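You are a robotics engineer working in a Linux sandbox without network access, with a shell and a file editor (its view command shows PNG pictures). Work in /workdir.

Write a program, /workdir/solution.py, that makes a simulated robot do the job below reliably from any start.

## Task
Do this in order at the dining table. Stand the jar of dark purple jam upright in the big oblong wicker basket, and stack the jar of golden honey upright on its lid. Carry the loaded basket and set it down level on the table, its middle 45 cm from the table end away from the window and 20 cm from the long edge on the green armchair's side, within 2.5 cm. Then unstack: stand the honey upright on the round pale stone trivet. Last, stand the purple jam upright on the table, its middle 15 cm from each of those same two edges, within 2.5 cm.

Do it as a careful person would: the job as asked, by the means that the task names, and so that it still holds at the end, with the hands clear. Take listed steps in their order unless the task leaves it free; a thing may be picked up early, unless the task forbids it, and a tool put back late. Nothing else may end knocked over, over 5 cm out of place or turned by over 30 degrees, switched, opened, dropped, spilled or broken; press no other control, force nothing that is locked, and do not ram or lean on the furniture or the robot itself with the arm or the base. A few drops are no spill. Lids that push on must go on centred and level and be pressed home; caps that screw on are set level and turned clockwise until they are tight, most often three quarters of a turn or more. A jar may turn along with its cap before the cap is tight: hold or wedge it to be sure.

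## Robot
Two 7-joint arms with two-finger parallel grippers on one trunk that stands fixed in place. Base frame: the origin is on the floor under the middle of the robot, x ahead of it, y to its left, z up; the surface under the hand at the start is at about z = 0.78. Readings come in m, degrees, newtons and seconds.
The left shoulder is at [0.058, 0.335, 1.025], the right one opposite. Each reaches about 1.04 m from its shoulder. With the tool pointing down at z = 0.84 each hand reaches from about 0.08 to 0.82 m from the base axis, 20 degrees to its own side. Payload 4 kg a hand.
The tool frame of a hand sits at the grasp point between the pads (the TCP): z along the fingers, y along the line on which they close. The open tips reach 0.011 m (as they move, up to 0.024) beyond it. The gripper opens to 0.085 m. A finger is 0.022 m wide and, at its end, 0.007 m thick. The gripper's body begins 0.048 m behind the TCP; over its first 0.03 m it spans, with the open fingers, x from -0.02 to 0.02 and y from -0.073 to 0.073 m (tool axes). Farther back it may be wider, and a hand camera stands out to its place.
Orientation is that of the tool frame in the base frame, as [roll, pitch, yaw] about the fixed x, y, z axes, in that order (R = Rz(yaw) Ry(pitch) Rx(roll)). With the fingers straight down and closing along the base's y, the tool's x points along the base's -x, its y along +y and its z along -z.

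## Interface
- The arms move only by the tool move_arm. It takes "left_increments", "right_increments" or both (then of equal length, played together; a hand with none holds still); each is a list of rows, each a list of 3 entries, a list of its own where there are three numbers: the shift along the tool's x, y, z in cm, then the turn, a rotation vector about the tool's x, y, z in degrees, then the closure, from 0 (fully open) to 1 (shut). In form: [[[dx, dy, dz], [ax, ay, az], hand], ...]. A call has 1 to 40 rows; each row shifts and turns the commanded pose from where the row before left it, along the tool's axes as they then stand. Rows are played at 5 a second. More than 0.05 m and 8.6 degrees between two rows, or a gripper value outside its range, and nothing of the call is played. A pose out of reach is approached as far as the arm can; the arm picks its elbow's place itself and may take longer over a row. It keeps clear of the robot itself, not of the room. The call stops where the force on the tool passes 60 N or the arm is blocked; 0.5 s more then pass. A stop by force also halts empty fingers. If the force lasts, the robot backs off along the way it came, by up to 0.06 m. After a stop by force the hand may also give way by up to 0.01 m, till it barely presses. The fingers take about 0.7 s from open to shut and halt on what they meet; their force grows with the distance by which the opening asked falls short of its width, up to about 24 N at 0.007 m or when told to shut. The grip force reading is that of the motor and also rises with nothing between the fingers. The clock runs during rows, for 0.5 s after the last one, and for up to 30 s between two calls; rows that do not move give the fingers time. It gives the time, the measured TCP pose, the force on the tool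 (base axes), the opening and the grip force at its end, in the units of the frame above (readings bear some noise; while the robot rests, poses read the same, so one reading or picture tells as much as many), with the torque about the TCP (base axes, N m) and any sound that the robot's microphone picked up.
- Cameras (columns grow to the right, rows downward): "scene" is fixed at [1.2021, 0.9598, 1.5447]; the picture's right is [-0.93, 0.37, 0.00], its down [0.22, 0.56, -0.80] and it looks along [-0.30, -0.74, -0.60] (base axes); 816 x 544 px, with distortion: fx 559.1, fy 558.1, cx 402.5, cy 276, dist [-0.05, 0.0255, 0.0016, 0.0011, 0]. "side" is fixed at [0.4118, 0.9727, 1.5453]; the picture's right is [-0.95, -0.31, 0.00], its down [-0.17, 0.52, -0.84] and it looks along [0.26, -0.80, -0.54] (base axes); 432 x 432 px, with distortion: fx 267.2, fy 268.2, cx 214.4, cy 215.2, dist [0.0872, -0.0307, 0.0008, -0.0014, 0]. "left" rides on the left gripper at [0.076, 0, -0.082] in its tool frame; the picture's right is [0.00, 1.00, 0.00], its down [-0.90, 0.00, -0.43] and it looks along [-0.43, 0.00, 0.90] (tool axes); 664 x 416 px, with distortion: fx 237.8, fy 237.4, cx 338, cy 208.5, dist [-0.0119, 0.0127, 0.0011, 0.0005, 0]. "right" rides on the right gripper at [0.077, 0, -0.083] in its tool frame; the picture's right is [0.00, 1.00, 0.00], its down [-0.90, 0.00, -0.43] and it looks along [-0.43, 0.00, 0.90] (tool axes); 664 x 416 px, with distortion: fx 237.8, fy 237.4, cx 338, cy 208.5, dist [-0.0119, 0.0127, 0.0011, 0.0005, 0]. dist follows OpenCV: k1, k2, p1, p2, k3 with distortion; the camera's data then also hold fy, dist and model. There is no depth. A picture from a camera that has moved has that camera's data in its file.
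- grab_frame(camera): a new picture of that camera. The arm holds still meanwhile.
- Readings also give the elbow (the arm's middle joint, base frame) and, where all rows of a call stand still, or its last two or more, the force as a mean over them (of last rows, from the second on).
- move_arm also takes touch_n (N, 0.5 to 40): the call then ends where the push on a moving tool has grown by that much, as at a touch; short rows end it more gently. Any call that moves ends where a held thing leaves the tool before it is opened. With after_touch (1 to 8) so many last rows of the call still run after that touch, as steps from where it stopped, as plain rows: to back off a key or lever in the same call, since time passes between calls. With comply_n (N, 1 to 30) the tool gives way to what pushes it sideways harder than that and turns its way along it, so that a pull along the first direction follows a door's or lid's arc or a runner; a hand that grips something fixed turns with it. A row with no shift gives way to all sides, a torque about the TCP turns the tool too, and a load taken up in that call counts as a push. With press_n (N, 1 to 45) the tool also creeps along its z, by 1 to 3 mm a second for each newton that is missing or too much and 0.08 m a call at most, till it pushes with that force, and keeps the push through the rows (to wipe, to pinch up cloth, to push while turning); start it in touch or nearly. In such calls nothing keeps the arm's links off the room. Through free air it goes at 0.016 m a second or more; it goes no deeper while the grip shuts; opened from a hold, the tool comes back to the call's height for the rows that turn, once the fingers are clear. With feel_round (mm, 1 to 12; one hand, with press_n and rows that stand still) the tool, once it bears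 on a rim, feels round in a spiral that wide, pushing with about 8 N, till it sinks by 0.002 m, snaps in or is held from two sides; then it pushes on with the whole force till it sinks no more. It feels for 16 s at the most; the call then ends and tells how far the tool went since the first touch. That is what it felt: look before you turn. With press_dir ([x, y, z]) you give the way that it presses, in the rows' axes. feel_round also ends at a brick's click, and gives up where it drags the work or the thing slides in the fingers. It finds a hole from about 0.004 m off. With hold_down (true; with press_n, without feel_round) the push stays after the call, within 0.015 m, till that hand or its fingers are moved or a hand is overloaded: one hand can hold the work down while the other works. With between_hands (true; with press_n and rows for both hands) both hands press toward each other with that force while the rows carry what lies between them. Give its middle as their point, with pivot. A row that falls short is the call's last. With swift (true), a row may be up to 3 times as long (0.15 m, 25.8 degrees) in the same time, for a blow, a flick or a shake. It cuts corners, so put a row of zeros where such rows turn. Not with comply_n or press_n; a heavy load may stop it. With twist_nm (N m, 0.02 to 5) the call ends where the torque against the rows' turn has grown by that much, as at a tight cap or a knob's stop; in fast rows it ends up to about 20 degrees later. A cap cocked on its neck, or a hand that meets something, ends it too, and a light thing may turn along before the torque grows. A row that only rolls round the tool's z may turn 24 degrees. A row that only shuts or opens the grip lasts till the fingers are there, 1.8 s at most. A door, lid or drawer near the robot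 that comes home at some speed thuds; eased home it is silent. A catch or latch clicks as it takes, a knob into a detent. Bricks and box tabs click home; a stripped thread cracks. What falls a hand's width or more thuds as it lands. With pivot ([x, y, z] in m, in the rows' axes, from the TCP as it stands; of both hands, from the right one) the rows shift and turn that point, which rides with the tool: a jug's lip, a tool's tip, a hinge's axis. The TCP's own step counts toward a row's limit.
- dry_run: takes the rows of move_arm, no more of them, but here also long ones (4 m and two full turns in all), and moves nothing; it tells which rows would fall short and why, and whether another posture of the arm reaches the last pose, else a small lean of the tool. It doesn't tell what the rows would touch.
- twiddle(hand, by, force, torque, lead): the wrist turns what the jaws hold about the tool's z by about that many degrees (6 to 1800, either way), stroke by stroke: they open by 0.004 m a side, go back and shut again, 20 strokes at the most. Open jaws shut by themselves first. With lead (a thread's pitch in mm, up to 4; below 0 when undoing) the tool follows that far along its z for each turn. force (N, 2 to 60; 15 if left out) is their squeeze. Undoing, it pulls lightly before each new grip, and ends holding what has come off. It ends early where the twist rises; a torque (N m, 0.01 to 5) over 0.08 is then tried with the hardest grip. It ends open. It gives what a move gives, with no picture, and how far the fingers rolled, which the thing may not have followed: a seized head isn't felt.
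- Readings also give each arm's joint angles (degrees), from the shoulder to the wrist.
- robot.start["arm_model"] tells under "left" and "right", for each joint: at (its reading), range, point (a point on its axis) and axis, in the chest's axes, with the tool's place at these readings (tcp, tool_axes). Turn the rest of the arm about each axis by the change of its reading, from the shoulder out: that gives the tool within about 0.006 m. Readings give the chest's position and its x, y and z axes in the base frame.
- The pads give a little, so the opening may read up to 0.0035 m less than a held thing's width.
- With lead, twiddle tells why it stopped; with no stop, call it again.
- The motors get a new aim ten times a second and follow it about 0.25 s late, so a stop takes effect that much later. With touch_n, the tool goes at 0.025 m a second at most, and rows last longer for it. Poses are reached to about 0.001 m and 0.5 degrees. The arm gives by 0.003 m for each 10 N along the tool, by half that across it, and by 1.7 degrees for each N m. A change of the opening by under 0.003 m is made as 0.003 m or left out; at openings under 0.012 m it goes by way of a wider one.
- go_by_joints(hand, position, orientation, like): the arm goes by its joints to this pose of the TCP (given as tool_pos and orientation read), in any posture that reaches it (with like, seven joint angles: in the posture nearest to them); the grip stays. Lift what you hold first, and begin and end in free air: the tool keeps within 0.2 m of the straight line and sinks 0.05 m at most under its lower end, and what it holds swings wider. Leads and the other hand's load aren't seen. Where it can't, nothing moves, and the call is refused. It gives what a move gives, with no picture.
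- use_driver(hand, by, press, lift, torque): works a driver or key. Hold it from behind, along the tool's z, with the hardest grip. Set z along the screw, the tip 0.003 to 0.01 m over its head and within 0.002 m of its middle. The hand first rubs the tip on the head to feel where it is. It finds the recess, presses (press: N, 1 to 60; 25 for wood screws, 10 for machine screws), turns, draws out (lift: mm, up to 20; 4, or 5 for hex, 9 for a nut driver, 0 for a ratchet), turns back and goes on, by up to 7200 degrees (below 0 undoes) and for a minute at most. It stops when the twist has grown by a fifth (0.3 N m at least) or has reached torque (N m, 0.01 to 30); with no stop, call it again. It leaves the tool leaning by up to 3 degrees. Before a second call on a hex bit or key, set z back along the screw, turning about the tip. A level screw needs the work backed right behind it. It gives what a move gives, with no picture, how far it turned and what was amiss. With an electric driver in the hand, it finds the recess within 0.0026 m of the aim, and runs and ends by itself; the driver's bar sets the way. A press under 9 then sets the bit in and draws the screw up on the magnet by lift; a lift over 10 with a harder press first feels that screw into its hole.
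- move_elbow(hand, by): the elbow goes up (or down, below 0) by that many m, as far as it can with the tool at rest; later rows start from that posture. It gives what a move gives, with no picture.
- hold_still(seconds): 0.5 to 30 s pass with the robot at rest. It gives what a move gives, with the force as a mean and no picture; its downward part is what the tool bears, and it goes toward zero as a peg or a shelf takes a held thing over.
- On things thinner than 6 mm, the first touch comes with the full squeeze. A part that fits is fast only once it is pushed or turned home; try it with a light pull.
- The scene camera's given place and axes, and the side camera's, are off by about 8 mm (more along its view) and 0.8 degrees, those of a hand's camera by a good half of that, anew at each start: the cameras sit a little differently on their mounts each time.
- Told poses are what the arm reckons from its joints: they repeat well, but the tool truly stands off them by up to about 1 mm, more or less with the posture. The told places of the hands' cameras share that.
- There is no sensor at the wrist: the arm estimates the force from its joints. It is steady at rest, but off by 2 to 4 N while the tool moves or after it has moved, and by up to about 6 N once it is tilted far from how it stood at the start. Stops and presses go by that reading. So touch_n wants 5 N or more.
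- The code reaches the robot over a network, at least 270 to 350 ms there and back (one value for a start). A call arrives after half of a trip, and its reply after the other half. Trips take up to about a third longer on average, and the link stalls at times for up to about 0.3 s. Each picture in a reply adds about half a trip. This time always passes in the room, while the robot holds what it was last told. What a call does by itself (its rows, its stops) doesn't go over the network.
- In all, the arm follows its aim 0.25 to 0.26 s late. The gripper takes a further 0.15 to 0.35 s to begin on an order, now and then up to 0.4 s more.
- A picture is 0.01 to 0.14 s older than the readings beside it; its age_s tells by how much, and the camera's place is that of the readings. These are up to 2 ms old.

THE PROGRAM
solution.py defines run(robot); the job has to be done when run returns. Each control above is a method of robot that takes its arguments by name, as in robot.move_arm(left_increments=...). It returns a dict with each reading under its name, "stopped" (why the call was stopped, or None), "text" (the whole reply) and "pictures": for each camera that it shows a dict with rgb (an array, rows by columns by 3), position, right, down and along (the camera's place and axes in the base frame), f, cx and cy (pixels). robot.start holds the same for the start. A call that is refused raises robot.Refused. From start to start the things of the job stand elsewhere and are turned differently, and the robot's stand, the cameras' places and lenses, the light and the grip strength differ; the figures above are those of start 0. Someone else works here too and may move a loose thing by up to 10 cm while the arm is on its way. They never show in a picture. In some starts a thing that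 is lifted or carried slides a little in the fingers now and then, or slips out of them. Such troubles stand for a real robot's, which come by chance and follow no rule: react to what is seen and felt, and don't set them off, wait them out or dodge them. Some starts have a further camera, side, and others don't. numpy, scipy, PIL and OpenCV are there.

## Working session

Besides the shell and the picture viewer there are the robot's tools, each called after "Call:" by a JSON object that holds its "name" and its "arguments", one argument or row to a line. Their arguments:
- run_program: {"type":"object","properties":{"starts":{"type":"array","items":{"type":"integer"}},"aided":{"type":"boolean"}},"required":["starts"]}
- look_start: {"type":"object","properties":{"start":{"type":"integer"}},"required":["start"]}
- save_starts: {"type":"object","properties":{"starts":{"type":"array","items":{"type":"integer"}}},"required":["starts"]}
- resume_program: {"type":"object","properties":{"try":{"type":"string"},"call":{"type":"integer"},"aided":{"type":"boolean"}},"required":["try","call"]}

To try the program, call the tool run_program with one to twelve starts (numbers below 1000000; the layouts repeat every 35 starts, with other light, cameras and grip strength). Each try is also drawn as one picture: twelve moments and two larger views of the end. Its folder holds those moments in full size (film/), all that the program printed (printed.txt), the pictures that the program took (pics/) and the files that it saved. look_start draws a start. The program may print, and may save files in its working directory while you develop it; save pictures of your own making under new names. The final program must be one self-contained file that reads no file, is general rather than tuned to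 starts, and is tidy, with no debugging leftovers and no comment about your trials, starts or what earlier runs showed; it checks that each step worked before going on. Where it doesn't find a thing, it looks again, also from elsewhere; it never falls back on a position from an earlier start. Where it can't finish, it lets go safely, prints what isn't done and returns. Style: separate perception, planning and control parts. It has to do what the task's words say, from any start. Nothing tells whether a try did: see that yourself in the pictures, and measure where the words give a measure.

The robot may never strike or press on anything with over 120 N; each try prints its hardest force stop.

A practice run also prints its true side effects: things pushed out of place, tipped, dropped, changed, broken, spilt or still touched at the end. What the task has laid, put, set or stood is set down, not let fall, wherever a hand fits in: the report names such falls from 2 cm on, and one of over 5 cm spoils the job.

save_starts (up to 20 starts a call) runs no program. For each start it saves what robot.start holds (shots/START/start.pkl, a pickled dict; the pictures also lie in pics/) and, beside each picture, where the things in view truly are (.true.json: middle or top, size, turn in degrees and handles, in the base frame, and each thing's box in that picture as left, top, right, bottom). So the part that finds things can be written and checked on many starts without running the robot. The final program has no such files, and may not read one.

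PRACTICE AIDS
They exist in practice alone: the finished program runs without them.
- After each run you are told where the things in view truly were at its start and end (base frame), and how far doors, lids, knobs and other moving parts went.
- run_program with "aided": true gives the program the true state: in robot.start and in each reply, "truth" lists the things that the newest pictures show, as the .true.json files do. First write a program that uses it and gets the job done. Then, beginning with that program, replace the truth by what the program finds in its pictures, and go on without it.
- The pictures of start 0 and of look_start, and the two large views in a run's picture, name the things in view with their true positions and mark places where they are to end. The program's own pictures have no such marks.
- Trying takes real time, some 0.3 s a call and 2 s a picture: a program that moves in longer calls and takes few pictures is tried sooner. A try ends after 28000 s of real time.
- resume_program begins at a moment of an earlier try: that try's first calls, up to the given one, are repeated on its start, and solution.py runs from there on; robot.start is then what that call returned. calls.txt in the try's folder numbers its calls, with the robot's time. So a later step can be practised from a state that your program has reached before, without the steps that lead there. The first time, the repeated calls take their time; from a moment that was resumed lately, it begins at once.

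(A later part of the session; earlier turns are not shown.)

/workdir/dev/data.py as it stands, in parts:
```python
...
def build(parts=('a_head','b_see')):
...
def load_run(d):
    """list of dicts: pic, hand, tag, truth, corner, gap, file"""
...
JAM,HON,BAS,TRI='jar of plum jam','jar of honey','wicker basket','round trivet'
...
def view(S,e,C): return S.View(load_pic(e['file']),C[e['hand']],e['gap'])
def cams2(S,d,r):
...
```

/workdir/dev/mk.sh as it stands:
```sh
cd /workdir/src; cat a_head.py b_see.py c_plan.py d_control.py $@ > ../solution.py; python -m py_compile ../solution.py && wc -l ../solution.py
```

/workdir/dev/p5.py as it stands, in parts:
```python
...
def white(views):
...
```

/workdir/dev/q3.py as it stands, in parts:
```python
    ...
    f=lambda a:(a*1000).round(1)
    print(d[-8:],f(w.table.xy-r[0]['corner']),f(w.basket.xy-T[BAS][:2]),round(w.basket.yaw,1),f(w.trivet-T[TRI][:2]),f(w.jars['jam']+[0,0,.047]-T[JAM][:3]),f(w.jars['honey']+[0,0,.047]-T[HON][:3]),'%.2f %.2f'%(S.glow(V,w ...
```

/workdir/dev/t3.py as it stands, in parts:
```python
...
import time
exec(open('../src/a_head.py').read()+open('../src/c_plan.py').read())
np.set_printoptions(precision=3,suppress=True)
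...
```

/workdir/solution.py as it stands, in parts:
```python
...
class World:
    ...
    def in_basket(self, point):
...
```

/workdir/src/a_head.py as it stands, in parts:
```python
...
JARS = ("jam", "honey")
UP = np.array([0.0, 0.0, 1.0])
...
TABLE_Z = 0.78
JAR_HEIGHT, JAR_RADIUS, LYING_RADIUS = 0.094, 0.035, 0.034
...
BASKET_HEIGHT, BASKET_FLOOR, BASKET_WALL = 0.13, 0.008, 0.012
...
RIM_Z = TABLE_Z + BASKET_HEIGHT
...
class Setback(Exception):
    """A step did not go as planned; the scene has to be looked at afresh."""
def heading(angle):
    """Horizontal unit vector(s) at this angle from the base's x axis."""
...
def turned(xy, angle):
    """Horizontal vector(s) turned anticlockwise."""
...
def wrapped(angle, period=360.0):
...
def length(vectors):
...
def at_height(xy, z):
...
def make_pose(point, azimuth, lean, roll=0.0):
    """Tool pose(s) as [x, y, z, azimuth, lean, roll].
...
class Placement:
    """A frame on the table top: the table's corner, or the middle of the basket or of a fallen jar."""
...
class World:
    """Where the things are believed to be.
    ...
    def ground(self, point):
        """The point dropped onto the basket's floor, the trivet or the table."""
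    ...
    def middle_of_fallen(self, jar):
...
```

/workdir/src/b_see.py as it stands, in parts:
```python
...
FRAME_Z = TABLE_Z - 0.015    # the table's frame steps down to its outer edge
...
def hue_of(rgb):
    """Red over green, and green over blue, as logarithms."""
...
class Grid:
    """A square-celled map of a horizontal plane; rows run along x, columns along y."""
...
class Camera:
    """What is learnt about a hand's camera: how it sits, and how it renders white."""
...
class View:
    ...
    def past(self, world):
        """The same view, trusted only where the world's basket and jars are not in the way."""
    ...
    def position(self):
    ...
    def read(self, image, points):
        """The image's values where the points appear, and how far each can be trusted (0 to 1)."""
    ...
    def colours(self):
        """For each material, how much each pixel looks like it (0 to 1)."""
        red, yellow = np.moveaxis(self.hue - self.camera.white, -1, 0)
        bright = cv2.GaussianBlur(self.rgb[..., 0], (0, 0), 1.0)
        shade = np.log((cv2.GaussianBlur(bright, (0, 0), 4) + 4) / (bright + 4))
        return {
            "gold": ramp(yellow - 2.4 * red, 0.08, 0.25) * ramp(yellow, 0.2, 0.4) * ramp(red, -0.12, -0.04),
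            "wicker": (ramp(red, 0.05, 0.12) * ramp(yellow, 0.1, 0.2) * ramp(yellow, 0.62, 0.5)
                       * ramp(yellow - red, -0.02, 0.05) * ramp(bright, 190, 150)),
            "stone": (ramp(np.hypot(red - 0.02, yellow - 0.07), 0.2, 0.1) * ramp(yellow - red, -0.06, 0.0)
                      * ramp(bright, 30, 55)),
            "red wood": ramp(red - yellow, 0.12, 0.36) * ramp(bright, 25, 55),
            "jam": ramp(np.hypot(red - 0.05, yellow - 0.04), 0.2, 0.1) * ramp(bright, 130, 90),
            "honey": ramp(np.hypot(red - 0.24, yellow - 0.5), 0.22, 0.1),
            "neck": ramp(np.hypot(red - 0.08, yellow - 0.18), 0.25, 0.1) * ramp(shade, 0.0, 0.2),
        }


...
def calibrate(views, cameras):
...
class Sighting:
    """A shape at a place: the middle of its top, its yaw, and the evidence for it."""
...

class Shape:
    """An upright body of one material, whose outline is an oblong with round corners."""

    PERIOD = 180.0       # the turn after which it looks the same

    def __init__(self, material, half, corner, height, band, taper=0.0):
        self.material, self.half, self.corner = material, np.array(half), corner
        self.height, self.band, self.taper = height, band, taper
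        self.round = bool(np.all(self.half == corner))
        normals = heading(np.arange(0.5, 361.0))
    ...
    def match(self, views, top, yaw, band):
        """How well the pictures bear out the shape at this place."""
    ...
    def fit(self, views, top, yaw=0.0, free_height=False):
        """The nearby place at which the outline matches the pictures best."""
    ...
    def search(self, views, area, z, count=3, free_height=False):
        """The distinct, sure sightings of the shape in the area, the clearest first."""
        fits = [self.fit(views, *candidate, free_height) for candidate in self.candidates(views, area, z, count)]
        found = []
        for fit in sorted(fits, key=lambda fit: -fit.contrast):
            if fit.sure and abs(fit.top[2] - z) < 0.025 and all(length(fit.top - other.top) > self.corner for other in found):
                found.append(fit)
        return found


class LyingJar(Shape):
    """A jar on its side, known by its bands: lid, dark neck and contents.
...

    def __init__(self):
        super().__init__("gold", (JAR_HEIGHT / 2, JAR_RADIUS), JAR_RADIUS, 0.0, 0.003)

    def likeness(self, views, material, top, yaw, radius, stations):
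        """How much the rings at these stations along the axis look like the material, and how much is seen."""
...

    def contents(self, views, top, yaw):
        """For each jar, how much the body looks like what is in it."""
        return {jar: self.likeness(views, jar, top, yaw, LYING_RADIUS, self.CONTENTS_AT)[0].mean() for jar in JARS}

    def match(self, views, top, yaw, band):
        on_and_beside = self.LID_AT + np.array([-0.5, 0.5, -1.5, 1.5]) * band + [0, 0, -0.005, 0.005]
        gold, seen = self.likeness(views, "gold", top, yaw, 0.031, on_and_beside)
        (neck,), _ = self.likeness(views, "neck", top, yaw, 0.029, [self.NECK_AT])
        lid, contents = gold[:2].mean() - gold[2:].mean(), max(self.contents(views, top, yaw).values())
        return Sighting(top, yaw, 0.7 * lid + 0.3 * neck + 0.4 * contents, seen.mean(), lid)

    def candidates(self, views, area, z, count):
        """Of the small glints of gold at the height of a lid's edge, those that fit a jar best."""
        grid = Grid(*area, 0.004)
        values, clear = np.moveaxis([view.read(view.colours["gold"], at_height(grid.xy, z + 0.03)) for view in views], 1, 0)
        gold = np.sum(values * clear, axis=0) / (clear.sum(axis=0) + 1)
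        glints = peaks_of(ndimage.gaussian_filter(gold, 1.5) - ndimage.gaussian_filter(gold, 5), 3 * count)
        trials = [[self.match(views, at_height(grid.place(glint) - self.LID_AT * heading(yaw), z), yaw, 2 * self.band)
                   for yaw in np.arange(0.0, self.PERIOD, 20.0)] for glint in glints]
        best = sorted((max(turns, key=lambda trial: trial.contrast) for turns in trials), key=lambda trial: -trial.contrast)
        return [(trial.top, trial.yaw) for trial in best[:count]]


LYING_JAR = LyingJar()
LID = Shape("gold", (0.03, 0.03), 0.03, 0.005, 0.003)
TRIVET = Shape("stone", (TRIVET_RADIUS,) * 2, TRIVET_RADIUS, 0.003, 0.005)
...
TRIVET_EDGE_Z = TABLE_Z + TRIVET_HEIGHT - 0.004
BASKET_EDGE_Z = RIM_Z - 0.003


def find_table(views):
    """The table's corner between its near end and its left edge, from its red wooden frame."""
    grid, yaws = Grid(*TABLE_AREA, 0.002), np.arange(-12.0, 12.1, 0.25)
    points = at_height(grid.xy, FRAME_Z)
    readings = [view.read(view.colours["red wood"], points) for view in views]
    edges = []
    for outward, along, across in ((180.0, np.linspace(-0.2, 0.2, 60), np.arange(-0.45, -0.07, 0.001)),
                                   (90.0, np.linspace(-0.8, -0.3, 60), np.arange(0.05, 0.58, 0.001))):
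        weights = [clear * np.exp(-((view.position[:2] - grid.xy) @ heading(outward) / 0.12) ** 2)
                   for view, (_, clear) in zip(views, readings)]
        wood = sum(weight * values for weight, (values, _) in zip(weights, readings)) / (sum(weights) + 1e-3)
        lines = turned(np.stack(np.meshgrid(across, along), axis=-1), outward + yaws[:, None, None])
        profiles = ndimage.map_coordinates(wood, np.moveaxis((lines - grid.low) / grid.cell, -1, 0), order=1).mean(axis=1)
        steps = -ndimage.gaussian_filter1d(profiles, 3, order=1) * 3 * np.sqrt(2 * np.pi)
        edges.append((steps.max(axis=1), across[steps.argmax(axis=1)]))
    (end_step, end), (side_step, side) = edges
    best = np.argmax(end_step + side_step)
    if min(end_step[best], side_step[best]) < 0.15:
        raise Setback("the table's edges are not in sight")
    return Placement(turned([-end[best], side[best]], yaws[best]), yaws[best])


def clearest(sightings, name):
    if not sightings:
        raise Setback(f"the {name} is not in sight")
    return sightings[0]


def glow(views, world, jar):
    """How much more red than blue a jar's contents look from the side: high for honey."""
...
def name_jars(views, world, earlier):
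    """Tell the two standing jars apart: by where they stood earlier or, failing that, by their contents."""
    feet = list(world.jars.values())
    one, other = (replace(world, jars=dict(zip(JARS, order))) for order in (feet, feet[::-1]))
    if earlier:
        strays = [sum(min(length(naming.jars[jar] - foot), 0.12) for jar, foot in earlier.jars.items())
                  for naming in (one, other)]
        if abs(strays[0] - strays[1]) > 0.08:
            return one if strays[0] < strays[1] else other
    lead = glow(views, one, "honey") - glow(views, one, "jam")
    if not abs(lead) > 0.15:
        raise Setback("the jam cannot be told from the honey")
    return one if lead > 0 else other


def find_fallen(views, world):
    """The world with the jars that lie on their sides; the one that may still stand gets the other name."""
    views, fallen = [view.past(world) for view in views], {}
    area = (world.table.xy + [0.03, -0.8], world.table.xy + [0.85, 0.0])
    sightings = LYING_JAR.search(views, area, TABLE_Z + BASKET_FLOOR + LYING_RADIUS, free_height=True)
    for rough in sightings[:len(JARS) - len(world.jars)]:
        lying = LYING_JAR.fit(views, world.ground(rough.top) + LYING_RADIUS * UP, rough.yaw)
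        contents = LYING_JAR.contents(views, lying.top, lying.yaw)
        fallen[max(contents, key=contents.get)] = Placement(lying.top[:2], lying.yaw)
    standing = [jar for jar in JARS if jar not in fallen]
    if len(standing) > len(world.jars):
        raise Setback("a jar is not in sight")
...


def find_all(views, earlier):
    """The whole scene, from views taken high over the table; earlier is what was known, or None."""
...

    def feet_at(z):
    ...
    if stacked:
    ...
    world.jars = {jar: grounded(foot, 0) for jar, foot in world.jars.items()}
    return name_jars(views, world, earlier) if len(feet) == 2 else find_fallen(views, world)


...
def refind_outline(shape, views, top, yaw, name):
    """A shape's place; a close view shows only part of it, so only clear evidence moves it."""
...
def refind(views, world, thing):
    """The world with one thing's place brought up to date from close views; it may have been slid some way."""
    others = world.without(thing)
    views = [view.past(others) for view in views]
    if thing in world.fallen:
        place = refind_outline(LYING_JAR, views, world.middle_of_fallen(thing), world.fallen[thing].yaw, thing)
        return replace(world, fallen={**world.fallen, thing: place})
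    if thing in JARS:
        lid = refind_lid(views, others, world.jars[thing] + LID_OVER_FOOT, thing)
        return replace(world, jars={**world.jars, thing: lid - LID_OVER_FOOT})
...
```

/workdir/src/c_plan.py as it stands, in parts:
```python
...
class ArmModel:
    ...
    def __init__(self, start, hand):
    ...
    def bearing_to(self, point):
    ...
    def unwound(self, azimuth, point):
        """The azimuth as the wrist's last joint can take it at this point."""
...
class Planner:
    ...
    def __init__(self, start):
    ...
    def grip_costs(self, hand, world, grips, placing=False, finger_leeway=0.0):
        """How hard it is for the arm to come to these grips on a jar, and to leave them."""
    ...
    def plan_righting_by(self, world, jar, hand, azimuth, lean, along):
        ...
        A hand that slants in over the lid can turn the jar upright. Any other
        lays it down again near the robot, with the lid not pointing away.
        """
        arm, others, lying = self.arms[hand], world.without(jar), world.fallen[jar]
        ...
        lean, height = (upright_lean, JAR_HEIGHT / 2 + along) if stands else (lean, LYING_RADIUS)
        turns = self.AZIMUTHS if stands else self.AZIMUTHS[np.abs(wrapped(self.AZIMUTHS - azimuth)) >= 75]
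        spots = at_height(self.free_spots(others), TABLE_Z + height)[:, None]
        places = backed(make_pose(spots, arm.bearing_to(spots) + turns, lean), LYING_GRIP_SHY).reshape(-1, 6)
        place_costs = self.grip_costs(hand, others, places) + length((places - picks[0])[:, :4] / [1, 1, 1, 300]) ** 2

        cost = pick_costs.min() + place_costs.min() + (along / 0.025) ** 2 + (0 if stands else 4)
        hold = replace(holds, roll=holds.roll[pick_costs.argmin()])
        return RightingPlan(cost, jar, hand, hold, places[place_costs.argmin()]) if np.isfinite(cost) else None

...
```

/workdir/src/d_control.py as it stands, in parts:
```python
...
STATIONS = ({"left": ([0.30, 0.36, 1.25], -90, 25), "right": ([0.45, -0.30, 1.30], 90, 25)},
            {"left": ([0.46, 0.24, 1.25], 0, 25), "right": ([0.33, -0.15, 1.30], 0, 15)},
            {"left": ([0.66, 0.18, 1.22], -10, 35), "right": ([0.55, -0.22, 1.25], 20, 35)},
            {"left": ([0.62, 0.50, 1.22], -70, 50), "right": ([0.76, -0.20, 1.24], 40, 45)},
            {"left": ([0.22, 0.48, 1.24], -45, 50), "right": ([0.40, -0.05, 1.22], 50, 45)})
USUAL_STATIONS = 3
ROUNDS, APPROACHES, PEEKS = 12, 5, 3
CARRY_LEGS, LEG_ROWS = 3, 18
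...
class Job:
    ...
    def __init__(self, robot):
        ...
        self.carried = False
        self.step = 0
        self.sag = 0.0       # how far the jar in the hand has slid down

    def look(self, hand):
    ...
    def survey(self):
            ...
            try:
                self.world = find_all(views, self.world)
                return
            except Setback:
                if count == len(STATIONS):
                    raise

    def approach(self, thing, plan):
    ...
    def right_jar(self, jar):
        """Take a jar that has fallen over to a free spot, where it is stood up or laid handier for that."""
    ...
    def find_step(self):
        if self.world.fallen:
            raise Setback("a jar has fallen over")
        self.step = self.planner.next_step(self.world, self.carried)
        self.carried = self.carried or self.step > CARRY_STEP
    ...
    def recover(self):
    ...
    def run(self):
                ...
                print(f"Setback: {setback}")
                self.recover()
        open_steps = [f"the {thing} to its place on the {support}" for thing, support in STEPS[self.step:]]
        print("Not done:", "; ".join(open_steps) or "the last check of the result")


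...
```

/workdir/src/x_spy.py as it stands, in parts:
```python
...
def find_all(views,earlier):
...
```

```bash
cd /workdir; cp -r src tmp/src_fallen_v1; python - <<'E'
import re
p='src/b_see.py'; s=open(p).read()
def rep(a,b):
    global s
    assert s.count(a)==1,(s.count(a),a); s=s.replace(a,b)
rep('''    def __init__(self):
        super().__init__("gold", (JAR_HEIGHT / 2, JAR_RADIUS), JAR_RADIUS, 0.0, 0.003)
''','''    def __init__(self, contents):
        super().__init__("gold", (JAR_HEIGHT / 2, JAR_RADIUS), JAR_RADIUS, 0.0, 0.003)
        self.contents = contents
''')
rep('''    def contents(self, views, top, yaw):
        """For each jar, how much the body looks like what is in it."""
        return {jar: self.likeness(views, jar, top, yaw, LYING_RADIUS, self.CONTENTS_AT)[0].mean() for jar in JARS}

''','')
rep('''        lid, contents = gold[:2].mean() - gold[2:].mean(), max(self.contents(views, top, yaw).values())
        return Sighting(top, yaw, 0.7 * lid + 0.3 * neck + 0.4 * contents, seen.mean(), lid)
''','''        body, _ = self.likeness(views, self.contents, top, yaw, LYING_RADIUS, self.CONTENTS_AT)
        lid = gold[:2].mean() - gold[2:].mean()
        return Sighting(top, yaw, 0.7 * lid + 0.3 * neck + 0.4 * body.mean(), seen.mean(), lid)
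''')
rep('''        trials = [[self.match(views, at_height(grid.place(glint) - self.LID_AT * heading(yaw), z), yaw, 2 * self.band)
                   for yaw in np.arange(0.0, self.PERIOD, 20.0)] for glint in glints]
        best = sorted((max(turns, key=lambda trial: trial.contrast) for turns in trials), key=lambda trial: -trial.contrast)
        return [(trial.top, trial.yaw) for trial in best[:count]]


LYING_JAR = LyingJar()
''','''        yaws, trials = np.arange(0.0, self.PERIOD, 20.0), []
        for glint in glints:
            middles = grid.place(glint) - self.LID_AT * heading(yaws)
            inside = np.all((middles > area[0]) & (middles < area[1]), axis=1)
            trials += clearest_first(self.match(views, at_height(middle, z), yaw, 2 * self.band)
                                     for middle, yaw in zip(middles[inside], yaws[inside]))[:1]
        return [(trial.top, trial.yaw) for trial in clearest_first(trials)[:count]]


''')
rep('''class Shape:
''','''def clearest_first(sightings):
    return sorted(sightings, key=lambda sighting: -sighting.contrast)


class Shape:
''')
rep("for fit in sorted(fits, key=lambda fit: -fit.contrast):","for fit in clearest_first(fits):")
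rep('''    """Tell the two standing jars apart: by where they stood earlier or, failing that, by their contents."""
    feet = list(world.jars.values())
    one, other = (replace(world, jars=dict(zip(JARS, order))) for order in (feet, feet[::-1]))
    if earlier:
        strays = [sum(min(length(naming.jars[jar] - foot), 0.12) for jar, foot in earlier.jars.items())
                  for naming in (one, other)]
        if abs(strays[0] - strays[1]) > 0.08:
            return one if strays[0] < strays[1] else other
    lead = glow(views, one, "honey") - glow(views, one, "jam")
''','''    """Name the standing jars: by where they stood earlier or, failing that, by their contents."""
    one, other = (replace(world, jars=dict(zip(names, world.jars.values()))) for names in (JARS, JARS[::-1]))
    if earlier:
        strays = [sum(min(length(foot - earlier.jars.get(jar, np.inf)), 0.12) for jar, foot in naming.jars.items())
                  for naming in (one, other)]
        if abs(strays[0] - strays[1]) > 0.08:
            return one if strays[0] < strays[1] else other
    lead = (glow(views, one, "honey") if "honey" in one.jars else GLOW_BETWEEN) - glow(views, one, "jam")
''')
a=s.index('def find_fallen'); b=s.index('def find_all')
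s=s[:a]+'''def find_fallen(views, world, jar):
    """The world with this jar, which does not stand anywhere, found lying on its side."""
    shape, views = LyingJar(jar), [view.past(world) for view in views]
    area = (world.table.xy + [0.02, -0.8], world.table.xy + [0.85, -0.01])
    rough = clearest(shape.search(views, area, TABLE_Z + BASKET_FLOOR + LYING_RADIUS, free_height=True), jar)
    lying = shape.fit(views, world.ground(rough.top) + LYING_RADIUS * UP, rough.yaw)
    return replace(world, fallen={**world.fallen, jar: Placement(lying.top[:2], lying.yaw)})


'''+s[b:]
rep('''    return name_jars(views, world, earlier) if len(feet) == 2 else find_fallen(views, world)
''','''    if len(feet) < 2 and not earlier:
        raise Setback("a jar is not in sight")
    if feet:
        world = name_jars(views, world, earlier)
    for jar in JARS:
        if jar not in world.jars:
            world = find_fallen(views, world, jar)
    return world
''')
rep('''    if thing in world.fallen:
        place = refind_outline(LYING_JAR, views, world.middle_of_fallen(thing), world.fallen[thing].yaw, thing)
        return replace(world, fallen={**world.fallen, thing: place})
    if thing in JARS:
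''','''    if thing in world.jars:
''')
rep('''    """The world with one thing's place brought up to date from close views; it may have been slid some way."""
''','''    """The world with one thing's place brought up to date from close views; it may have been slid some way.

    The table stays put, and a fallen jar is placed better by the views from above.
    """
''')
rep('''BASKET_EDGE_Z = RIM_Z - 0.003
''','''BASKET_EDGE_Z = RIM_Z - 0.003
GLOW_BETWEEN = 0.4       # jam glows less than this, and honey more
''')
open(p,'w').write(s)

p='src/c_plan.py'; s=open(p).read()
rep('''        lays it down again near the robot, with the lid not pointing away.
''','''        lays it down again where it can then come at it in that way.
''')
rep('''        turns = self.AZIMUTHS if stands else self.AZIMUTHS[np.abs(wrapped(self.AZIMUTHS - azimuth)) >= 75]
''','')
rep("arm.bearing_to(spots) + turns, lean)","arm.bearing_to(spots) + self.AZIMUTHS, lean)")
rep('''
        cost = pick_costs.min() + place_costs.min() + (along / 0.025) ** 2 + (0 if stands else 4)
''','''        if not stands:
            next_grips = make_pose(places[:, :3], arm.unwound(places[:, 3] - azimuth + 180, places), 55.0)
            place_costs += 4 + self.grip_costs(hand, others, next_grips)

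        cost = pick_costs.min() + place_costs.min() + (along / 0.025) ** 2
''')
open(p,'w').write(s)
E
cat dev/l6.py dev/l7.py; cat dev/w3.py
```

```text
from data import *
S=build(('a_head','b_see','c_plan')); globals().update({k:v for k,v in S.__dict__.items() if k[0]!='_'})
np.set_printoptions(precision=2,suppress=True,linewidth=220)
start=pickle.load(open(sorted(glob.glob('../shots/*/start.pkl'))[0],'rb')); P=Planner(start)
W={d[-3:]:(World(Placement(c,0.),Placement(b,by),t,j,{n:Placement(xy,y)}),n) for d,c,b,by,t,j,n,xy,y in pickle.load(open('../tmp/lw.pkl','rb'))}
if __name__=='__main__':
  for k in sys.argv[1:]:
    w,n=W[k]; o=w.without(n); print(k,P.free_spots(o).tolist().__len__())
    for hand in HANDS:
        holds,ends=zip(*P.lying_holds(hand,w,n)); g=backed(np.array([h.pose(w.fallen[n]) for h in holds]),LYING_GRIP_SHY); a=P.arms[hand]
        near=backed(g,STAND_OFF); st=np.array([a.strain(x,JAR_MASS) for x in(g,near,raised(near,TRAVEL_Z),over(g))]).T
        cl=hand_clearance(np.array([backed(g,x) for x in np.linspace(0,STAND_OFF,4)]+[(g+over(g))/2]),o,OPEN_GAP).T
        idx=[i for i in range(len(g)) if np.isfinite(st[i,0])]; idx.sort(key=lambda i:(np.isinf(st[i]).sum(),-cl[i].min()))
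        for i in idx[:5]: print('  ',hand,g[i],st[i],cl[i]*1000)
from l6 import *
import time
for k,(w,n) in W.items():
    t0=time.time(); p=P.plan_righting(w,n); out=''
    if p and p.place[2]<0.83:
        yaw=p.place[3]-p.hold.azimuth; w2=replace(w,fallen={n:Placement(p.place[:2]-p.hold.xy[0]*heading(yaw),yaw)}); q=P.plan_righting(w2,n)
        out=q and f'THEN {q.cost:.2f} {q.hand} {q.grips(w2)[q.hand]} {q.place}'
    print(k,n,p and f'{p.cost:.2f} {p.hand} al{p.hold.xy[0]} {p.grips(w)[p.hand]} {p.place}',out,round(time.time()-t0,1),flush=True)
"""new white vs old, and replay of surveys with the new calibration"""
from data import *
import time
S=build()
for d in sys.argv[1:]:
    r=load_run(d); C=cams2(S,d,r); old={h:c.white.copy() for h,c in C.items()}
    V=[view(S,e,C) for e in r[:8]]
    for c in C.values(): S.calibrate_white(V,c)
    print(os.path.basename(d),*[f'{h} {old[h]}->{C[h].white}' for h in C])
    groups=[];cur=[]
    for e in r:
        if e['tag'] in('start','survey'): cur.append(e)
        elif cur: groups.append(cur);cur=[]
    if cur: groups.append(cur)
    w=None
    for g in groups[:3]:
        t=g[-1]['truth']
        if w is not None:
            w.jars={'jam':np.array(t[JAM][:3])-[0,0,.047],'honey':np.array(t[HON][:3])-[0,0,.047]}
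        try: w=S.find_all([view(S,e,C) for e in g[:8 if w is None else 6]],w)
        except S.Setback as s: print('   ',len(g),'FAIL',s); continue
        print('   ',len(g),'jam',((w.jars['jam']+[0,0,.047]-t[JAM][:3])*1000).round(1),'honey',((w.jars['honey']+[0,0,.047]-t[HON][:3])*1000).round(1),'bas',((w.basket.xy-t[BAS][:2])*1000).round(1),'tri',((w.trivet-t[TRI][:2])*1000).round(1),'corner',((w.table.xy-g[-1]['corner'])*1000).round(1),flush=True)
```

```bash
cd /workdir/dev; nproc; cat > l8.py <<'E'
"""surveys with a fallen jar: naming and place"""
from data import *
S=build(); globals().update({k:v for k,v in S.__dict__.items() if k[0]!='_'})
R=['../runs/013_start115','../runs/011_start52']+sorted(glob.glob('../runs/01[45]_*'))
N={JAM:'jam',HON:'honey'}
for d in R[int(sys.argv[1])::int(sys.argv[2])]:
    r=load_run(d); C=cams2(S,d,r); groups=[];cur=[]
    for e in r[2:]:
        if e['tag']=='survey': cur.append(e)
        elif cur: groups.append(cur);cur=[]
    if cur: groups.append(cur)
    seen=[]
    for g in groups:
        g=g[:6]; t=g[-1]['truth']; F=[k for k in N if t[k][4]>60]
        if not F or any(length(np.array(t[F[0]][:2])-s)<0.02 for s in seen): continue
        seen.append(np.array(t[F[0]][:2])); V=[view(S,e,C) for e in g]; out=[]
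        table=Placement(np.array(g[-1]['corner']),0.)
        e=World(table,jars={N[k]:np.array(t[k][:3])+[0,0,0.15 if k in F else -.047] for k in N})
        try:
            w=find_all(V,e)
            for k in F: out.append(f'{N[k]} '+(f'{((w.fallen[N[k]].xy-t[k][:2])*1000).round(0)} {wrapped(w.fallen[N[k]].yaw-t[k][3]-90,180):.0f}' if N[k] in w.fallen else 'WRONG'))
            out+= [f'glow {j} {glow(V,w,j):.2f}' for j in w.jars]
        except Setback as s: out.append('FAIL '+str(s))
        print(d[-12:],t[F[0]][:2],*out,flush=True)
E
(python l8.py 0 2 > ../tmp/l8a.txt 2>&1 &  python l8.py 1 2 > ../tmp/l8b.txt 2>&1; wait); cat ../tmp/l8a.txt ../tmp/l8b.txt
```

```text
2
013_start115 [0.418, 0.174] jam [-1. -2.] 2 glow honey 0.57
014_start116 [0.705, -0.001] honey [-1. -3.] 3 glow jam 0.19
014_start118 [0.721, -0.086] honey [-1. -8.] -0 glow jam 0.10
014_start120 [0.34, 0.285] jam [ 1. -1.] -3 glow honey 0.65
014_start122 [0.761, 0.282] jam [-2.  0.] 3 glow honey 0.83
014_start124 [0.863, 0.166] honey [-3. -4.] -2 glow jam 0.21
014_start126 [0.799, 0.064] honey [0. 4.] -5 glow jam 0.17
015_start116 [0.543, 0.094] honey [ 2. -7.] -1 glow jam 0.23
015_start116 [0.37, -0.073] honey [-3.  2.] -3 glow jam 0.19
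015_start116 [0.324, -0.191] honey [-2.  1.] 1 glow jam 0.19
015_start116 [0.439, -0.224] honey [-2.  1.] -4 glow jam 0.15
015_start116 [0.427, -0.254] honey [-4.  2.] 1 glow jam 0.18
015_start121 [0.27, 0.094] jam [ 0. -1.] -3 glow honey 0.72
015_start121 [0.369, -0.095] jam [-1.  1.] -3 glow honey 0.72
015_start121 [0.443, -0.113] jam [-2. -1.] -3 glow honey 0.71
015_start123 [0.626, 0.151] honey [-2.  4.] 28 glow jam 0.24
015_start123 [0.576, 0.213] honey [-1.  1.] 11 glow jam 0.25
015_start123 [0.578, 0.296] honey [-1.  1.] -7 glow jam 0.25
015_start123 [0.445, 0.073] honey [5. 2.] 4 glow jam 0.25
015_start127 [0.579, 0.2] jam [-0. -1.] -7 glow honey 0.55
015_start127 [0.494, 0.265] jam [-4. -3.] 3 glow honey 0.55
015_start127 [0.404, -0.047] jam [-0. -2.] -1 glow honey 0.58
/011_start52 [0.736, 0.104] honey [ 1. -2.] -4 glow jam 0.07
014_start117 [0.405, 0.233] jam [-2. -0.] -5 glow honey 0.59
014_start119 [1.144, 0.13] FAIL the honey is not in sight
014_start121 [0.788, -0.047] honey [ 0. -1.] -9 glow jam 0.29
014_start123 [0.68, 0.245] jam [-2.  5.] -5 glow honey 0.74
014_start125 [0.836, 0.056] honey [-1. -1.] -10 glow jam 0.14
014_start127 [0.52, 0.16] jam [-2. -0.] -2 glow honey 0.60
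015_start117 [0.35, 0.113] jam [-3.  0.] -2 glow honey 0.95
015_start117 [0.358, -0.192] jam [ 0. -2.] 4 glow honey 0.94
015_start117 [0.367, 0.135] jam [-2. -1.] 5 glow honey 0.94
015_start122 [0.404, 0.145] jam [ 0. -4.] -2 glow honey 0.68
015_start122 [0.371, 0.005] jam [ 0. -0.] 3 glow honey 0.65
015_start122 [0.259, 0.0] jam [ 1. -2.] -0 glow honey 0.67
015_start128 [0.851, 0.282] honey [-11.  -7.] -3 glow jam 0.19
```

```bash
cd /workdir/dev; python l7.py 2>&1 | cut -c1-260
```

```text
115 jam 0.51 right al0.014 [  0.4    0.18   0.82 -30.    45.    10.  ] [  0.37  -0.07   0.84 -54.28 -45.     0.  ]  1.2
t52 honey 4.98 left al0.0 [  0.73   0.1    0.83 -43.    15.     5.  ] [   0.37   -0.07    0.82 -162.39   15.      0.  ] THEN 0.33 left [ 0.35 -0.08  0.82 17.61 55.    0.  ] [  0.37  -0.14   0.85  38.3  -35.     0.  ] 3.5
116 honey 4.92 right al0.0 [  0.7   -0.     0.82 -52.   -10.    20.  ] [  0.45  -0.14   0.82 -83.3  -10.     0.  ] THEN 0.34 right [ 0.45 -0.16  0.82 96.7  45.    0.  ] [  0.45  -0.14   0.84 136.7  -45.     0.  ] 2.8
117 jam 1.06 right al0.014 [  0.39   0.24   0.82 143.   -30.   -20.  ] [  0.37  -0.07   0.84 105.72  60.     0.  ]  1.5
118 honey 0.40 right al0.014 [ 0.7  -0.09  0.82  6.   60.    0.  ] [  0.61  -0.14   0.85 -75.4  -30.     0.  ]  1.5
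119 honey None  0.1
120 jam 0.60 left al0.014 [  0.34   0.3    0.82 102.   -35.    10.  ] [ 0.37 -0.02  0.84 16.32 55.    0.  ]  2.7
121 honey 4.40 right al0.0 [ 0.79 -0.05  0.82  4.   30.    0.  ] [  0.45  -0.14   0.82 -68.3   30.     0.  ] THEN 0.33 right [  0.46  -0.15   0.82 -68.3  -35.     0.  ] [  0.45  -0.14   0.84 -38.3   55.     0.  ] 2.6
122 jam 4.28 left al0.0 [  0.76   0.28   0.82 -21.    20.     0.  ] [ 0.53  0.21  0.82 80.19 20.    0.  ] THEN 0.33 left [  0.53   0.22   0.82  80.19 -35.     0.  ] [ 0.53  0.21  0.84 50.19 55.    0.  ] 2.3
123 jam 6.47 right al0.0 [ 0.68  0.24  0.83 63.   50.   10.  ] [  0.42  -0.07   0.82 131.52  50.     0.  ] THEN 0.33 right [  0.41  -0.06   0.82 131.52 -35.     0.  ] [  0.42  -0.07   0.84 101.52  55.     0.  ] 2.2
124 honey 7.46 left al0.007 [ 0.87  0.17  0.84 -9.   30.   -5.  ] [   0.37   -0.14    0.82 -151.7    30.      0.  ] THEN 0.36 left [   0.36   -0.14    0.82 -151.7   -35.      5.  ] [   0.37   -0.14    0.84 -106.7    55.      0.  ] 1.5
125 honey None  0.1
126 honey 7.54 right al0.007 [  0.8    0.06   0.84 156.   -30.   -20.  ] [  0.45  -0.14   0.82 106.7  -30.     0.  ] THEN 0.34 right [  0.45  -0.15   0.82 -73.3  -35.     0.  ] [  0.45  -0.14   0.84 -38.3   55.     0.  ] 1.7
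127 jam 5.84 left al0.0 [  0.52   0.16   0.83 -48.     5.   -20.  ] [   0.37   -0.02    0.82 -158.68    5.      0.  ] THEN 0.34 left [ 0.35 -0.03  0.82 21.32 55.    0.  ] [  0.37  -0.09   0.85  41.29 -35.     0.  ] 2.6
```

```bash
cd /workdir/dev; cat > e1.py <<'E'
"""table edge margins over runs"""
from data import *
S=build(); src=open('../src/b_see.py').read(); a=src.index('def find_table'); b=src.index('def clearest(')
exec(src[a:b].replace('    if min(end_step[best], side_step[best]) < 0.15:\n        raise Setback("the table\'s edges are not in sight")\n','').replace('return Placement(turned([-end[best], side[best]], yaws[best]), yaws[best])','return Placement(turned([-end[best], side[best]], yaws[best]), yaws[best]),end_step[best],side_step[best]'),S.__dict__)
R=sorted(glob.glob('../runs/01[1234]_*'))
for d in R[int(sys.argv[1])::2]:
    r=load_run(d); C={h:S.Camera() for h in S.HANDS}; V=[view(S,e,C) for e in r[:8]]; S.calibrate(V,list(C.values()))
    p,e,s=S.find_table(V); print(d[-12:],((p.xy-r[7]['corner'])*1000).round(1),p.yaw,'%.2f %.2f'%(e,s),*[c.white.round(2) for c in C.values()],flush=True)
E
(python e1.py 0 > ../tmp/e1a.txt 2>&1 &  python e1.py 1 > ../tmp/e1b.txt 2>&1; wait); cat ../tmp/e1a.txt ../tmp/e1b.txt | sort
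```

```text
/011_start39 [-0. -1.] 0.0 0.32 0.81 [0.05 0.01] [ 0.09 -0.  ]
/011_start46 [-1.6 -3.2] 0.25 0.78 0.75 [ 0.02 -0.03] [ 0.05 -0.  ]
/011_start48 [-3.1 -3.4] 0.5 0.25 0.78 [ 0.03 -0.04] [ 0.01 -0.06]
/011_start50 [-0.8 -3.2] 0.25 0.70 0.73 [ 0.04 -0.06] [ 0.09 -0.05]
/011_start52 [-0.6 -4.2] 0.25 0.72 0.69 [-0.01 -0.06] [ 0.04 -0.04]
/011_start57 [ 1. -2.] 0.0 0.30 0.72 [ 0.03 -0.06] [ 0.04 -0.06]
/011_start59 [-1.  1.] 0.0 0.26 0.81 [-0.09 -0.05] [0.02 0.  ]
/011_start70 [ 0.7 -1. ] 0.25 0.67 0.72 [ 0.11 -0.02] [0.15 0.  ]
/011_start78 [-0.  0.] 0.0 0.82 0.80 [ 0.09 -0.  ] [ 0.07 -0.02]
/011_start79 [ 0.4 -2.2] 0.25 0.64 0.64 [0.08 0.1 ] [0.13 0.11]
/011_start82 [-0. -3.] 0.0 0.32 0.75 [0.08 0.02] [0.1  0.04]
/011_start88 [ 1. -4.] 0.0 0.67 0.64 [-0.04 -0.03] [0.1  0.07]
/012_start39 [-1. -1.] 0.0 0.32 0.80 [0.06 0.01] [ 0.09 -0.  ]
/012_start52 [ 0.4 -4.2] 0.25 0.72 0.68 [-0.01 -0.06] [ 0.04 -0.04]
/012_start71 [-1.3 -1.2] 0.25 0.54 0.75 [ 0.06 -0.  ] [0.06 0.  ]
/012_start72 [ 1. -3.] 0.0 0.66 0.81 [ 0.06 -0.05] [ 0.09 -0.04]
/012_start73 [-1.  0.] 0.0 0.69 0.72 [0.08 0.04] [0.09 0.02]
/012_start75 [-0.6 -6.4] 0.5 0.65 0.60 [ 0.01 -0.02] [ 0.03 -0.03]
/012_start76 [-0.  1.] 0.0 0.58 0.79 [0.06 0.03] [0.06 0.05]
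/012_start77 [-4.6 -2.2] 0.25 0.41 0.80 [ 0.01 -0.04] [ 0.   -0.03]
/012_start80 [-0. -5.] 0.0 0.27 0.74 [ 0.08 -0.01] [ 0.09 -0.01]
/012_start84 [-2.7 -2. ] 0.5 0.66 0.71 [-0.09 -0.13] [0.09 0.01]
/012_start86 [-1.6 -3.2] 0.25 0.56 0.81 [0.08 0.01] [0.11 0.04]
/012_start88 [ 1. -4.] 0.0 0.67 0.64 [-0.04 -0.03] [0.1  0.07]
/013_start84 [-2.7 -2. ] 0.5 0.64 0.71 [-0.09 -0.13] [0.09 0.02]
013_start105 [ 2. -5.] 0.0 0.72 0.66 [ 0.03 -0.1 ] [ 0.01 -0.07]
013_start106 [-4.7 -2.5] 0.5 0.75 0.74 [0.1 0. ] [0.13 0.03]
013_start107 [ 1. -3.] 0.0 0.73 0.78 [0.04 0.  ] [ 0.04 -0.  ]
013_start108 [-1.1 -1.2] 0.25 0.67 0.74 [ 0.03 -0.02] [0.09 0.  ]
013_start109 [-2.6  0.8] 0.25 0.12 0.76 [ 0.04 -0.01] [0.07 0.02]
013_start110 [-3.7 -3.4] 0.5 0.73 0.71 [ 0.04 -0.02] [-0.   -0.03]
013_start111 [-1. -2.] 0.0 0.40 0.81 [ 0.04 -0.03] [0.13 0.01]
013_start112 [ 1. -1.] 0.0 0.37 0.77 [0.09 0.03] [0.06 0.  ]
013_start113 [-2.6 -1.2] 0.25 0.76 0.79 [0.12 0.1 ] [0.1  0.05]
013_start114 [-0. -2.] 0.0 0.81 0.61 [0.1  0.07] [0.08 0.03]
013_start115 [-1.6 -0.2] 0.25 0.42 0.78 [0.05 0.03] [0.07 0.04]
014_start116 [ 2. -5.] 0.0 0.57 0.74 [ 0.05 -0.03] [ 0.08 -0.01]
014_start117 [-4.1 -2.5] 0.5 0.38 0.78 [ 0.08 -0.01] [ 0.08 -0.  ]
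014_start118 [ 3. -2.] 0.0 0.29 0.72 [0.07 0.04] [0.08 0.04]
014_start119 [-1.7 -4. ] 0.5 0.76 0.55 [ 0.03 -0.07] [-0.05 -0.08]
014_start120 [ 1. -3.] 0.0 0.57 0.75 [ 0.04 -0.03] [ 0.05 -0.02]
014_start121 [-1.6 -0.2] 0.25 0.58 0.73 [0.06 0.02] [0.07 0.02]
014_start122 [-1.6 -2.2] 0.25 0.70 0.67 [0.1  0.02] [0.12 0.04]
014_start123 [-0.  1.] 0.0 0.79 0.77 [0.1  0.05] [0.07 0.03]
014_start124 [-2.6 -4.2] 0.25 0.21 0.75 [0.09 0.08] [ 0.03 -0.  ]
014_start125 [ 0.7 -3. ] 0.25 0.25 0.73 [0.08 0.04] [0.11 0.04]
014_start126 [-4.1 -0.5] 0.5 0.38 0.71 [-0. -0.] [0.05 0.03]
014_start127 [-0. -2.] 0.0 0.38 0.85 [0.07 0.01] [0.1  0.04]
```

```bash
cd /workdir/dev; cat > e2.py <<'E'
from data import *
S=build(); globals().update({k:v for k,v in S.__dict__.items() if k[0]!='_'})
rows=[]
for d in ['../runs/013_start109','../runs/014_start124','../runs/011_start48','../runs/011_start78']:
    r=load_run(d); C={h:S.Camera() for h in S.HANDS}; V=[view(S,e,C) for e in r[:8]]; S.calibrate(V,list(C.values()))
    g=Grid((0.12,-0.3),(0.26,0.42),0.001); p=at_height(g.xy,FRAME_Z); acc=W=wood=0; Ws=[]
    for v in V:
        ch=[v.read(v.smooth[...,k],p) for k in range(3)]; w=ch[0][1]*np.exp(-((v.position[:2]-g.xy)@heading(180.)/0.12)**2)
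        acc=acc+np.stack([c[0] for c in ch],-1)*w[...,None]; W=W+w; wood=wood+w*v.read(v.colours['red wood'],p)[0]; Ws.append(w[50:70].mean().round(3))
    rgb=acc/(W[...,None]+1e-6); print(d,Ws,r[7]['corner']); i=int((r[7]['corner'][0]-0.12)*1000)
    for k in range(-12,30,6): m=np.median(rgb[i+k,100:500],axis=0); print('   ',k,m.round(0),(hue_of(m)-C['left'].white).round(2))
    rows.append(np.hstack([rgb*1.5,np.repeat((wood/(W+1e-3))[...,None],3,-1)*255]))
cv2.imwrite('../tmp/e2.png',np.clip(np.vstack(rows),0,255)[...,::-1].astype(np.uint8))
E
python e2.py
```

```text
../runs/013_start109 [np.float64(0.0), np.float64(0.229), np.float64(0.0), np.float64(0.227), np.float64(0.234), np.float64(0.003), np.float64(0.003), np.float64(0.196)] [0.17999999999999994, 0.36]
    -12 [47. 37. 33.] [0.16 0.13]
    -6 [34. 25. 14.] [0.26 0.49]
    0 [46. 32. 20.] [0.29 0.42]
    6 [51. 37. 25.] [0.25 0.36]
    12 [56. 43. 29.] [0.2  0.36]
    18 [56. 44. 32.] [0.17 0.3 ]
    24 [58. 49. 36.] [0.13 0.29]
../runs/014_start124 [np.float64(0.0), np.float64(0.089), np.float64(0.0), np.float64(0.09), np.float64(0.243), np.float64(0.005), np.float64(0.003), np.float64(0.201)] [0.17999999999999994, 0.36]
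    -12 [52. 43. 32.] [0.09 0.17]
    -6 [45. 34. 23.] [0.18 0.27]
    0 [60. 39. 27.] [0.31 0.25]
    6 [80. 61. 43.] [0.17 0.24]
    12 [89. 74. 55.] [0.09 0.2 ]
    18 [86. 73. 56.] [0.07 0.17]
    24 [77. 66. 51.] [0.05 0.16]
../runs/011_start48 [np.float64(0.343), np.float64(0.0), np.float64(0.343), np.float64(0.0), np.float64(0.22), np.float64(0.003), np.float64(0.003), np.float64(0.201)] [0.17999999999999994, 0.36]
    -12 [37. 34. 35.] [0.05 0.02]
    -6 [55. 44. 30.] [0.18 0.38]
    0 [56. 41. 29.] [0.24 0.36]
    6 [60. 46. 32.] [0.22 0.36]
    12 [70. 59. 45.] [0.13 0.29]
    18 [79. 70. 60.] [0.08 0.19]
    24 [56. 55. 51.] [-0.02  0.11]
../runs/011_start78 [np.float64(0.109), np.float64(0.464), np.float64(0.113), np.float64(0.464), np.float64(0.241), np.float64(0.004), np.float64(0.002), np.float64(0.205)] [0.17999999999999994, 0.36]
    -12 [42. 38. 40.] [-0.01 -0.04]
    -6 [20. 11.  9.] [0.34 0.17]
    0 [28. 13.  9.] [0.54 0.22]
    6 [73. 38. 35.] [0.51 0.08]
    12 [84. 59. 68.] [ 0.25 -0.14]
    18 [183. 182. 202.] [-0.08 -0.1 ]
    24 [ 97. 119. 160.] [-0.29 -0.28]
```

View /workdir/tmp/e2.png

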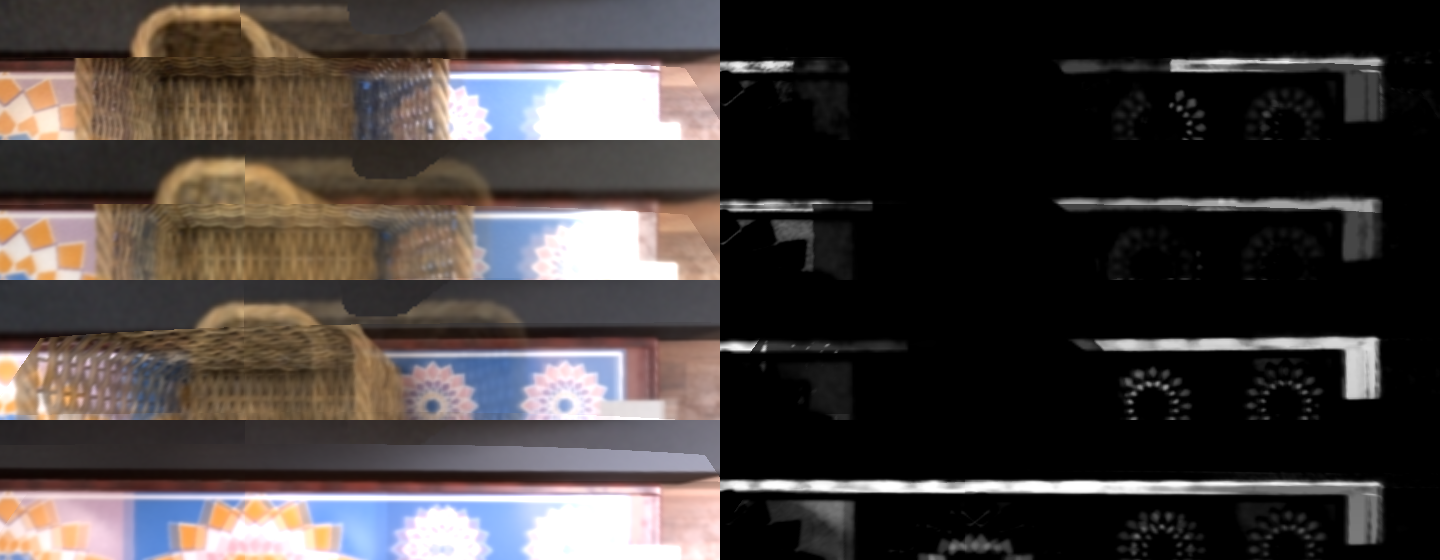

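```bash
cd /workdir; sed -i 's/np.linspace(-0.2, 0.2, 60), np.arange(-0.45/np.linspace(-0.32, 0.32, 90), np.arange(-0.45/' src/b_see.py; cd dev; (python e1.py 0 > ../tmp/e1a.txt 2>&1 &  python e1.py 1 > ../tmp/e1b.txt 2>&1; wait); cat ../tmp/e1a.txt ../tmp/e1b.txt | sed 's/\] \(\S*\) \(0\.[0-9]*\) \(0\.[0-9]*\) .*/] \1 E\2 S\3/' | sort -t E -k2 | awk 'NR<=14'; cat ../tmp/e1a.txt ../tmp/e1b.txt | python -c "
import sys,re,numpy as np
a=np.array([[float(x) for x in re.findall(r'-?\d+\.\d*',l[12:])[:5]] for l in sys.stdin]); print(a.mean(0),a.min(0),a.max(0))"; grep -ho '"corner": \[[^]]*\]' ../runs/0*/log.jsonl | sort | uniq -c
```

```text
014_start125 [ 1. -1.] 0.0 E0.26 S0.73
013_start109 [-2.6  0.8] 0.25 E0.26 S0.76
/011_start82 [-1. -3.] 0.0 E0.28 S0.75
014_start124 [-2.6 -4.2] 0.25 E0.29 S0.75
/011_start59 [-2.6 -1.2] 0.25 E0.29 S0.80
014_start126 [-4.1 -0.5] 0.5 E0.31 S0.71
/011_start57 [-0. -2.] 0.0 E0.31 S0.72
013_start111 [-1. -2.] 0.0 E0.31 S0.81
/012_start80 [-0. -5.] 0.0 E0.35 S0.74
/011_start48 [-3.1 -3.4] 0.5 E0.35 S0.78
014_start117 [-3.1 -2.4] 0.5 E0.35 S0.78
013_start112 [ 1. -1.] 0.0 E0.37 S0.77
014_start127 [-1. -2.] 0.0 E0.39 S0.85
014_start118 [ 3. -2.] 0.0 E0.40 S0.72
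[-0.88125    -2.21041667  0.17708333  0.52083333  0.73416667] [-4.6  -5.    0.    0.26  0.54] [3.   1.   0.5  0.77 0.85]
    229 "corner": [0.17999999999999994, 0.26]
    697 "corner": [0.17999999999999994, 0.31]
   4052 "corner": [0.17999999999999994, 0.36]
    532 "corner": [0.17999999999999994, 0.41000000000000003]
    768 "corner": [0.22999999999999998, 0.31]
    682 "corner": [0.22999999999999998, 0.36]
```

```bash
cd /workdir; python - <<'E'
p='src/d_control.py'; s=open(p).read()
def rep(a,b):
    global s
    assert s.count(a)==1,(s.count(a),a); s=s.replace(a,b)
rep("ROUNDS, APPROACHES, PEEKS = 12, 5, 3","ROUNDS, VAIN_SURVEYS, APPROACHES, PEEKS = 14, 3, 5, 3        # how often each is tried at the most")
rep('''        self.step = 0
        self.sag''','''        self.step = 0
        self.vain_surveys = 0
        self.sag''')
rep('''                self.world = find_all(views, self.world)
                return
            except Setback:
                if count == len(STATIONS):
                    raise
''','''                self.world, self.vain_surveys = find_all(views, self.world), 0
                return
            except Setback:
                if count == len(STATIONS):
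                    self.vain_surveys += 1
                    raise
''')
rep('''                if self.world.fallen:
                    self.right_jar(min(self.world.fallen, key=lambda jar: self.world.in_basket(self.world.fallen[jar].xy)))
''','''                if self.world.fallen:
                    self.right_jar(next(iter(self.world.fallen)))
''')
rep('''                self.recover()
        open_steps''','''                self.recover()
                if self.vain_surveys == VAIN_SURVEYS:
                    break
        open_steps''')
open(p,'w').write(s)
E
sh dev/mk.sh; awk 'length>120{print FILENAME": "FNR": "length}' src/[abcd]_*.py; python -m pyflakes solution.py 2>&1 | head; python - <<'E'
import ast,re,collections
s=open('/workdir/solution.py').read(); t=ast.parse(s)
names=collections.Counter(re.findall(r'[A-Za-z_]\w*',s))
for n in ast.walk(t):
    if isinstance(n,(ast.FunctionDef,ast.ClassDef)) and names[n.name]<2: print('unused',n.name)
    if isinstance(n,ast.Name) and isinstance(n.ctx,ast.Store) and names[n.id]<2: print('unused',n.id)
    if isinstance(n,ast.alias) and names[(n.asname or n.name)]<2: print('unused',n.name)
E
```

```text
1566 ../solution.py
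src/b_see.py: 274: 124
src/b_see.py: 307: 126
src/b_see.py: 349: 124
src/b_see.py: 382: 122
src/b_see.py: 509: 122
src/c_plan.py: 200: 122
src/c_plan.py: 242: 122
src/c_plan.py: 259: 121
src/c_plan.py: 297: 121
src/c_plan.py: 349: 137
src/d_control.py: 92: 121
python3.13: No module named pyflakes
```

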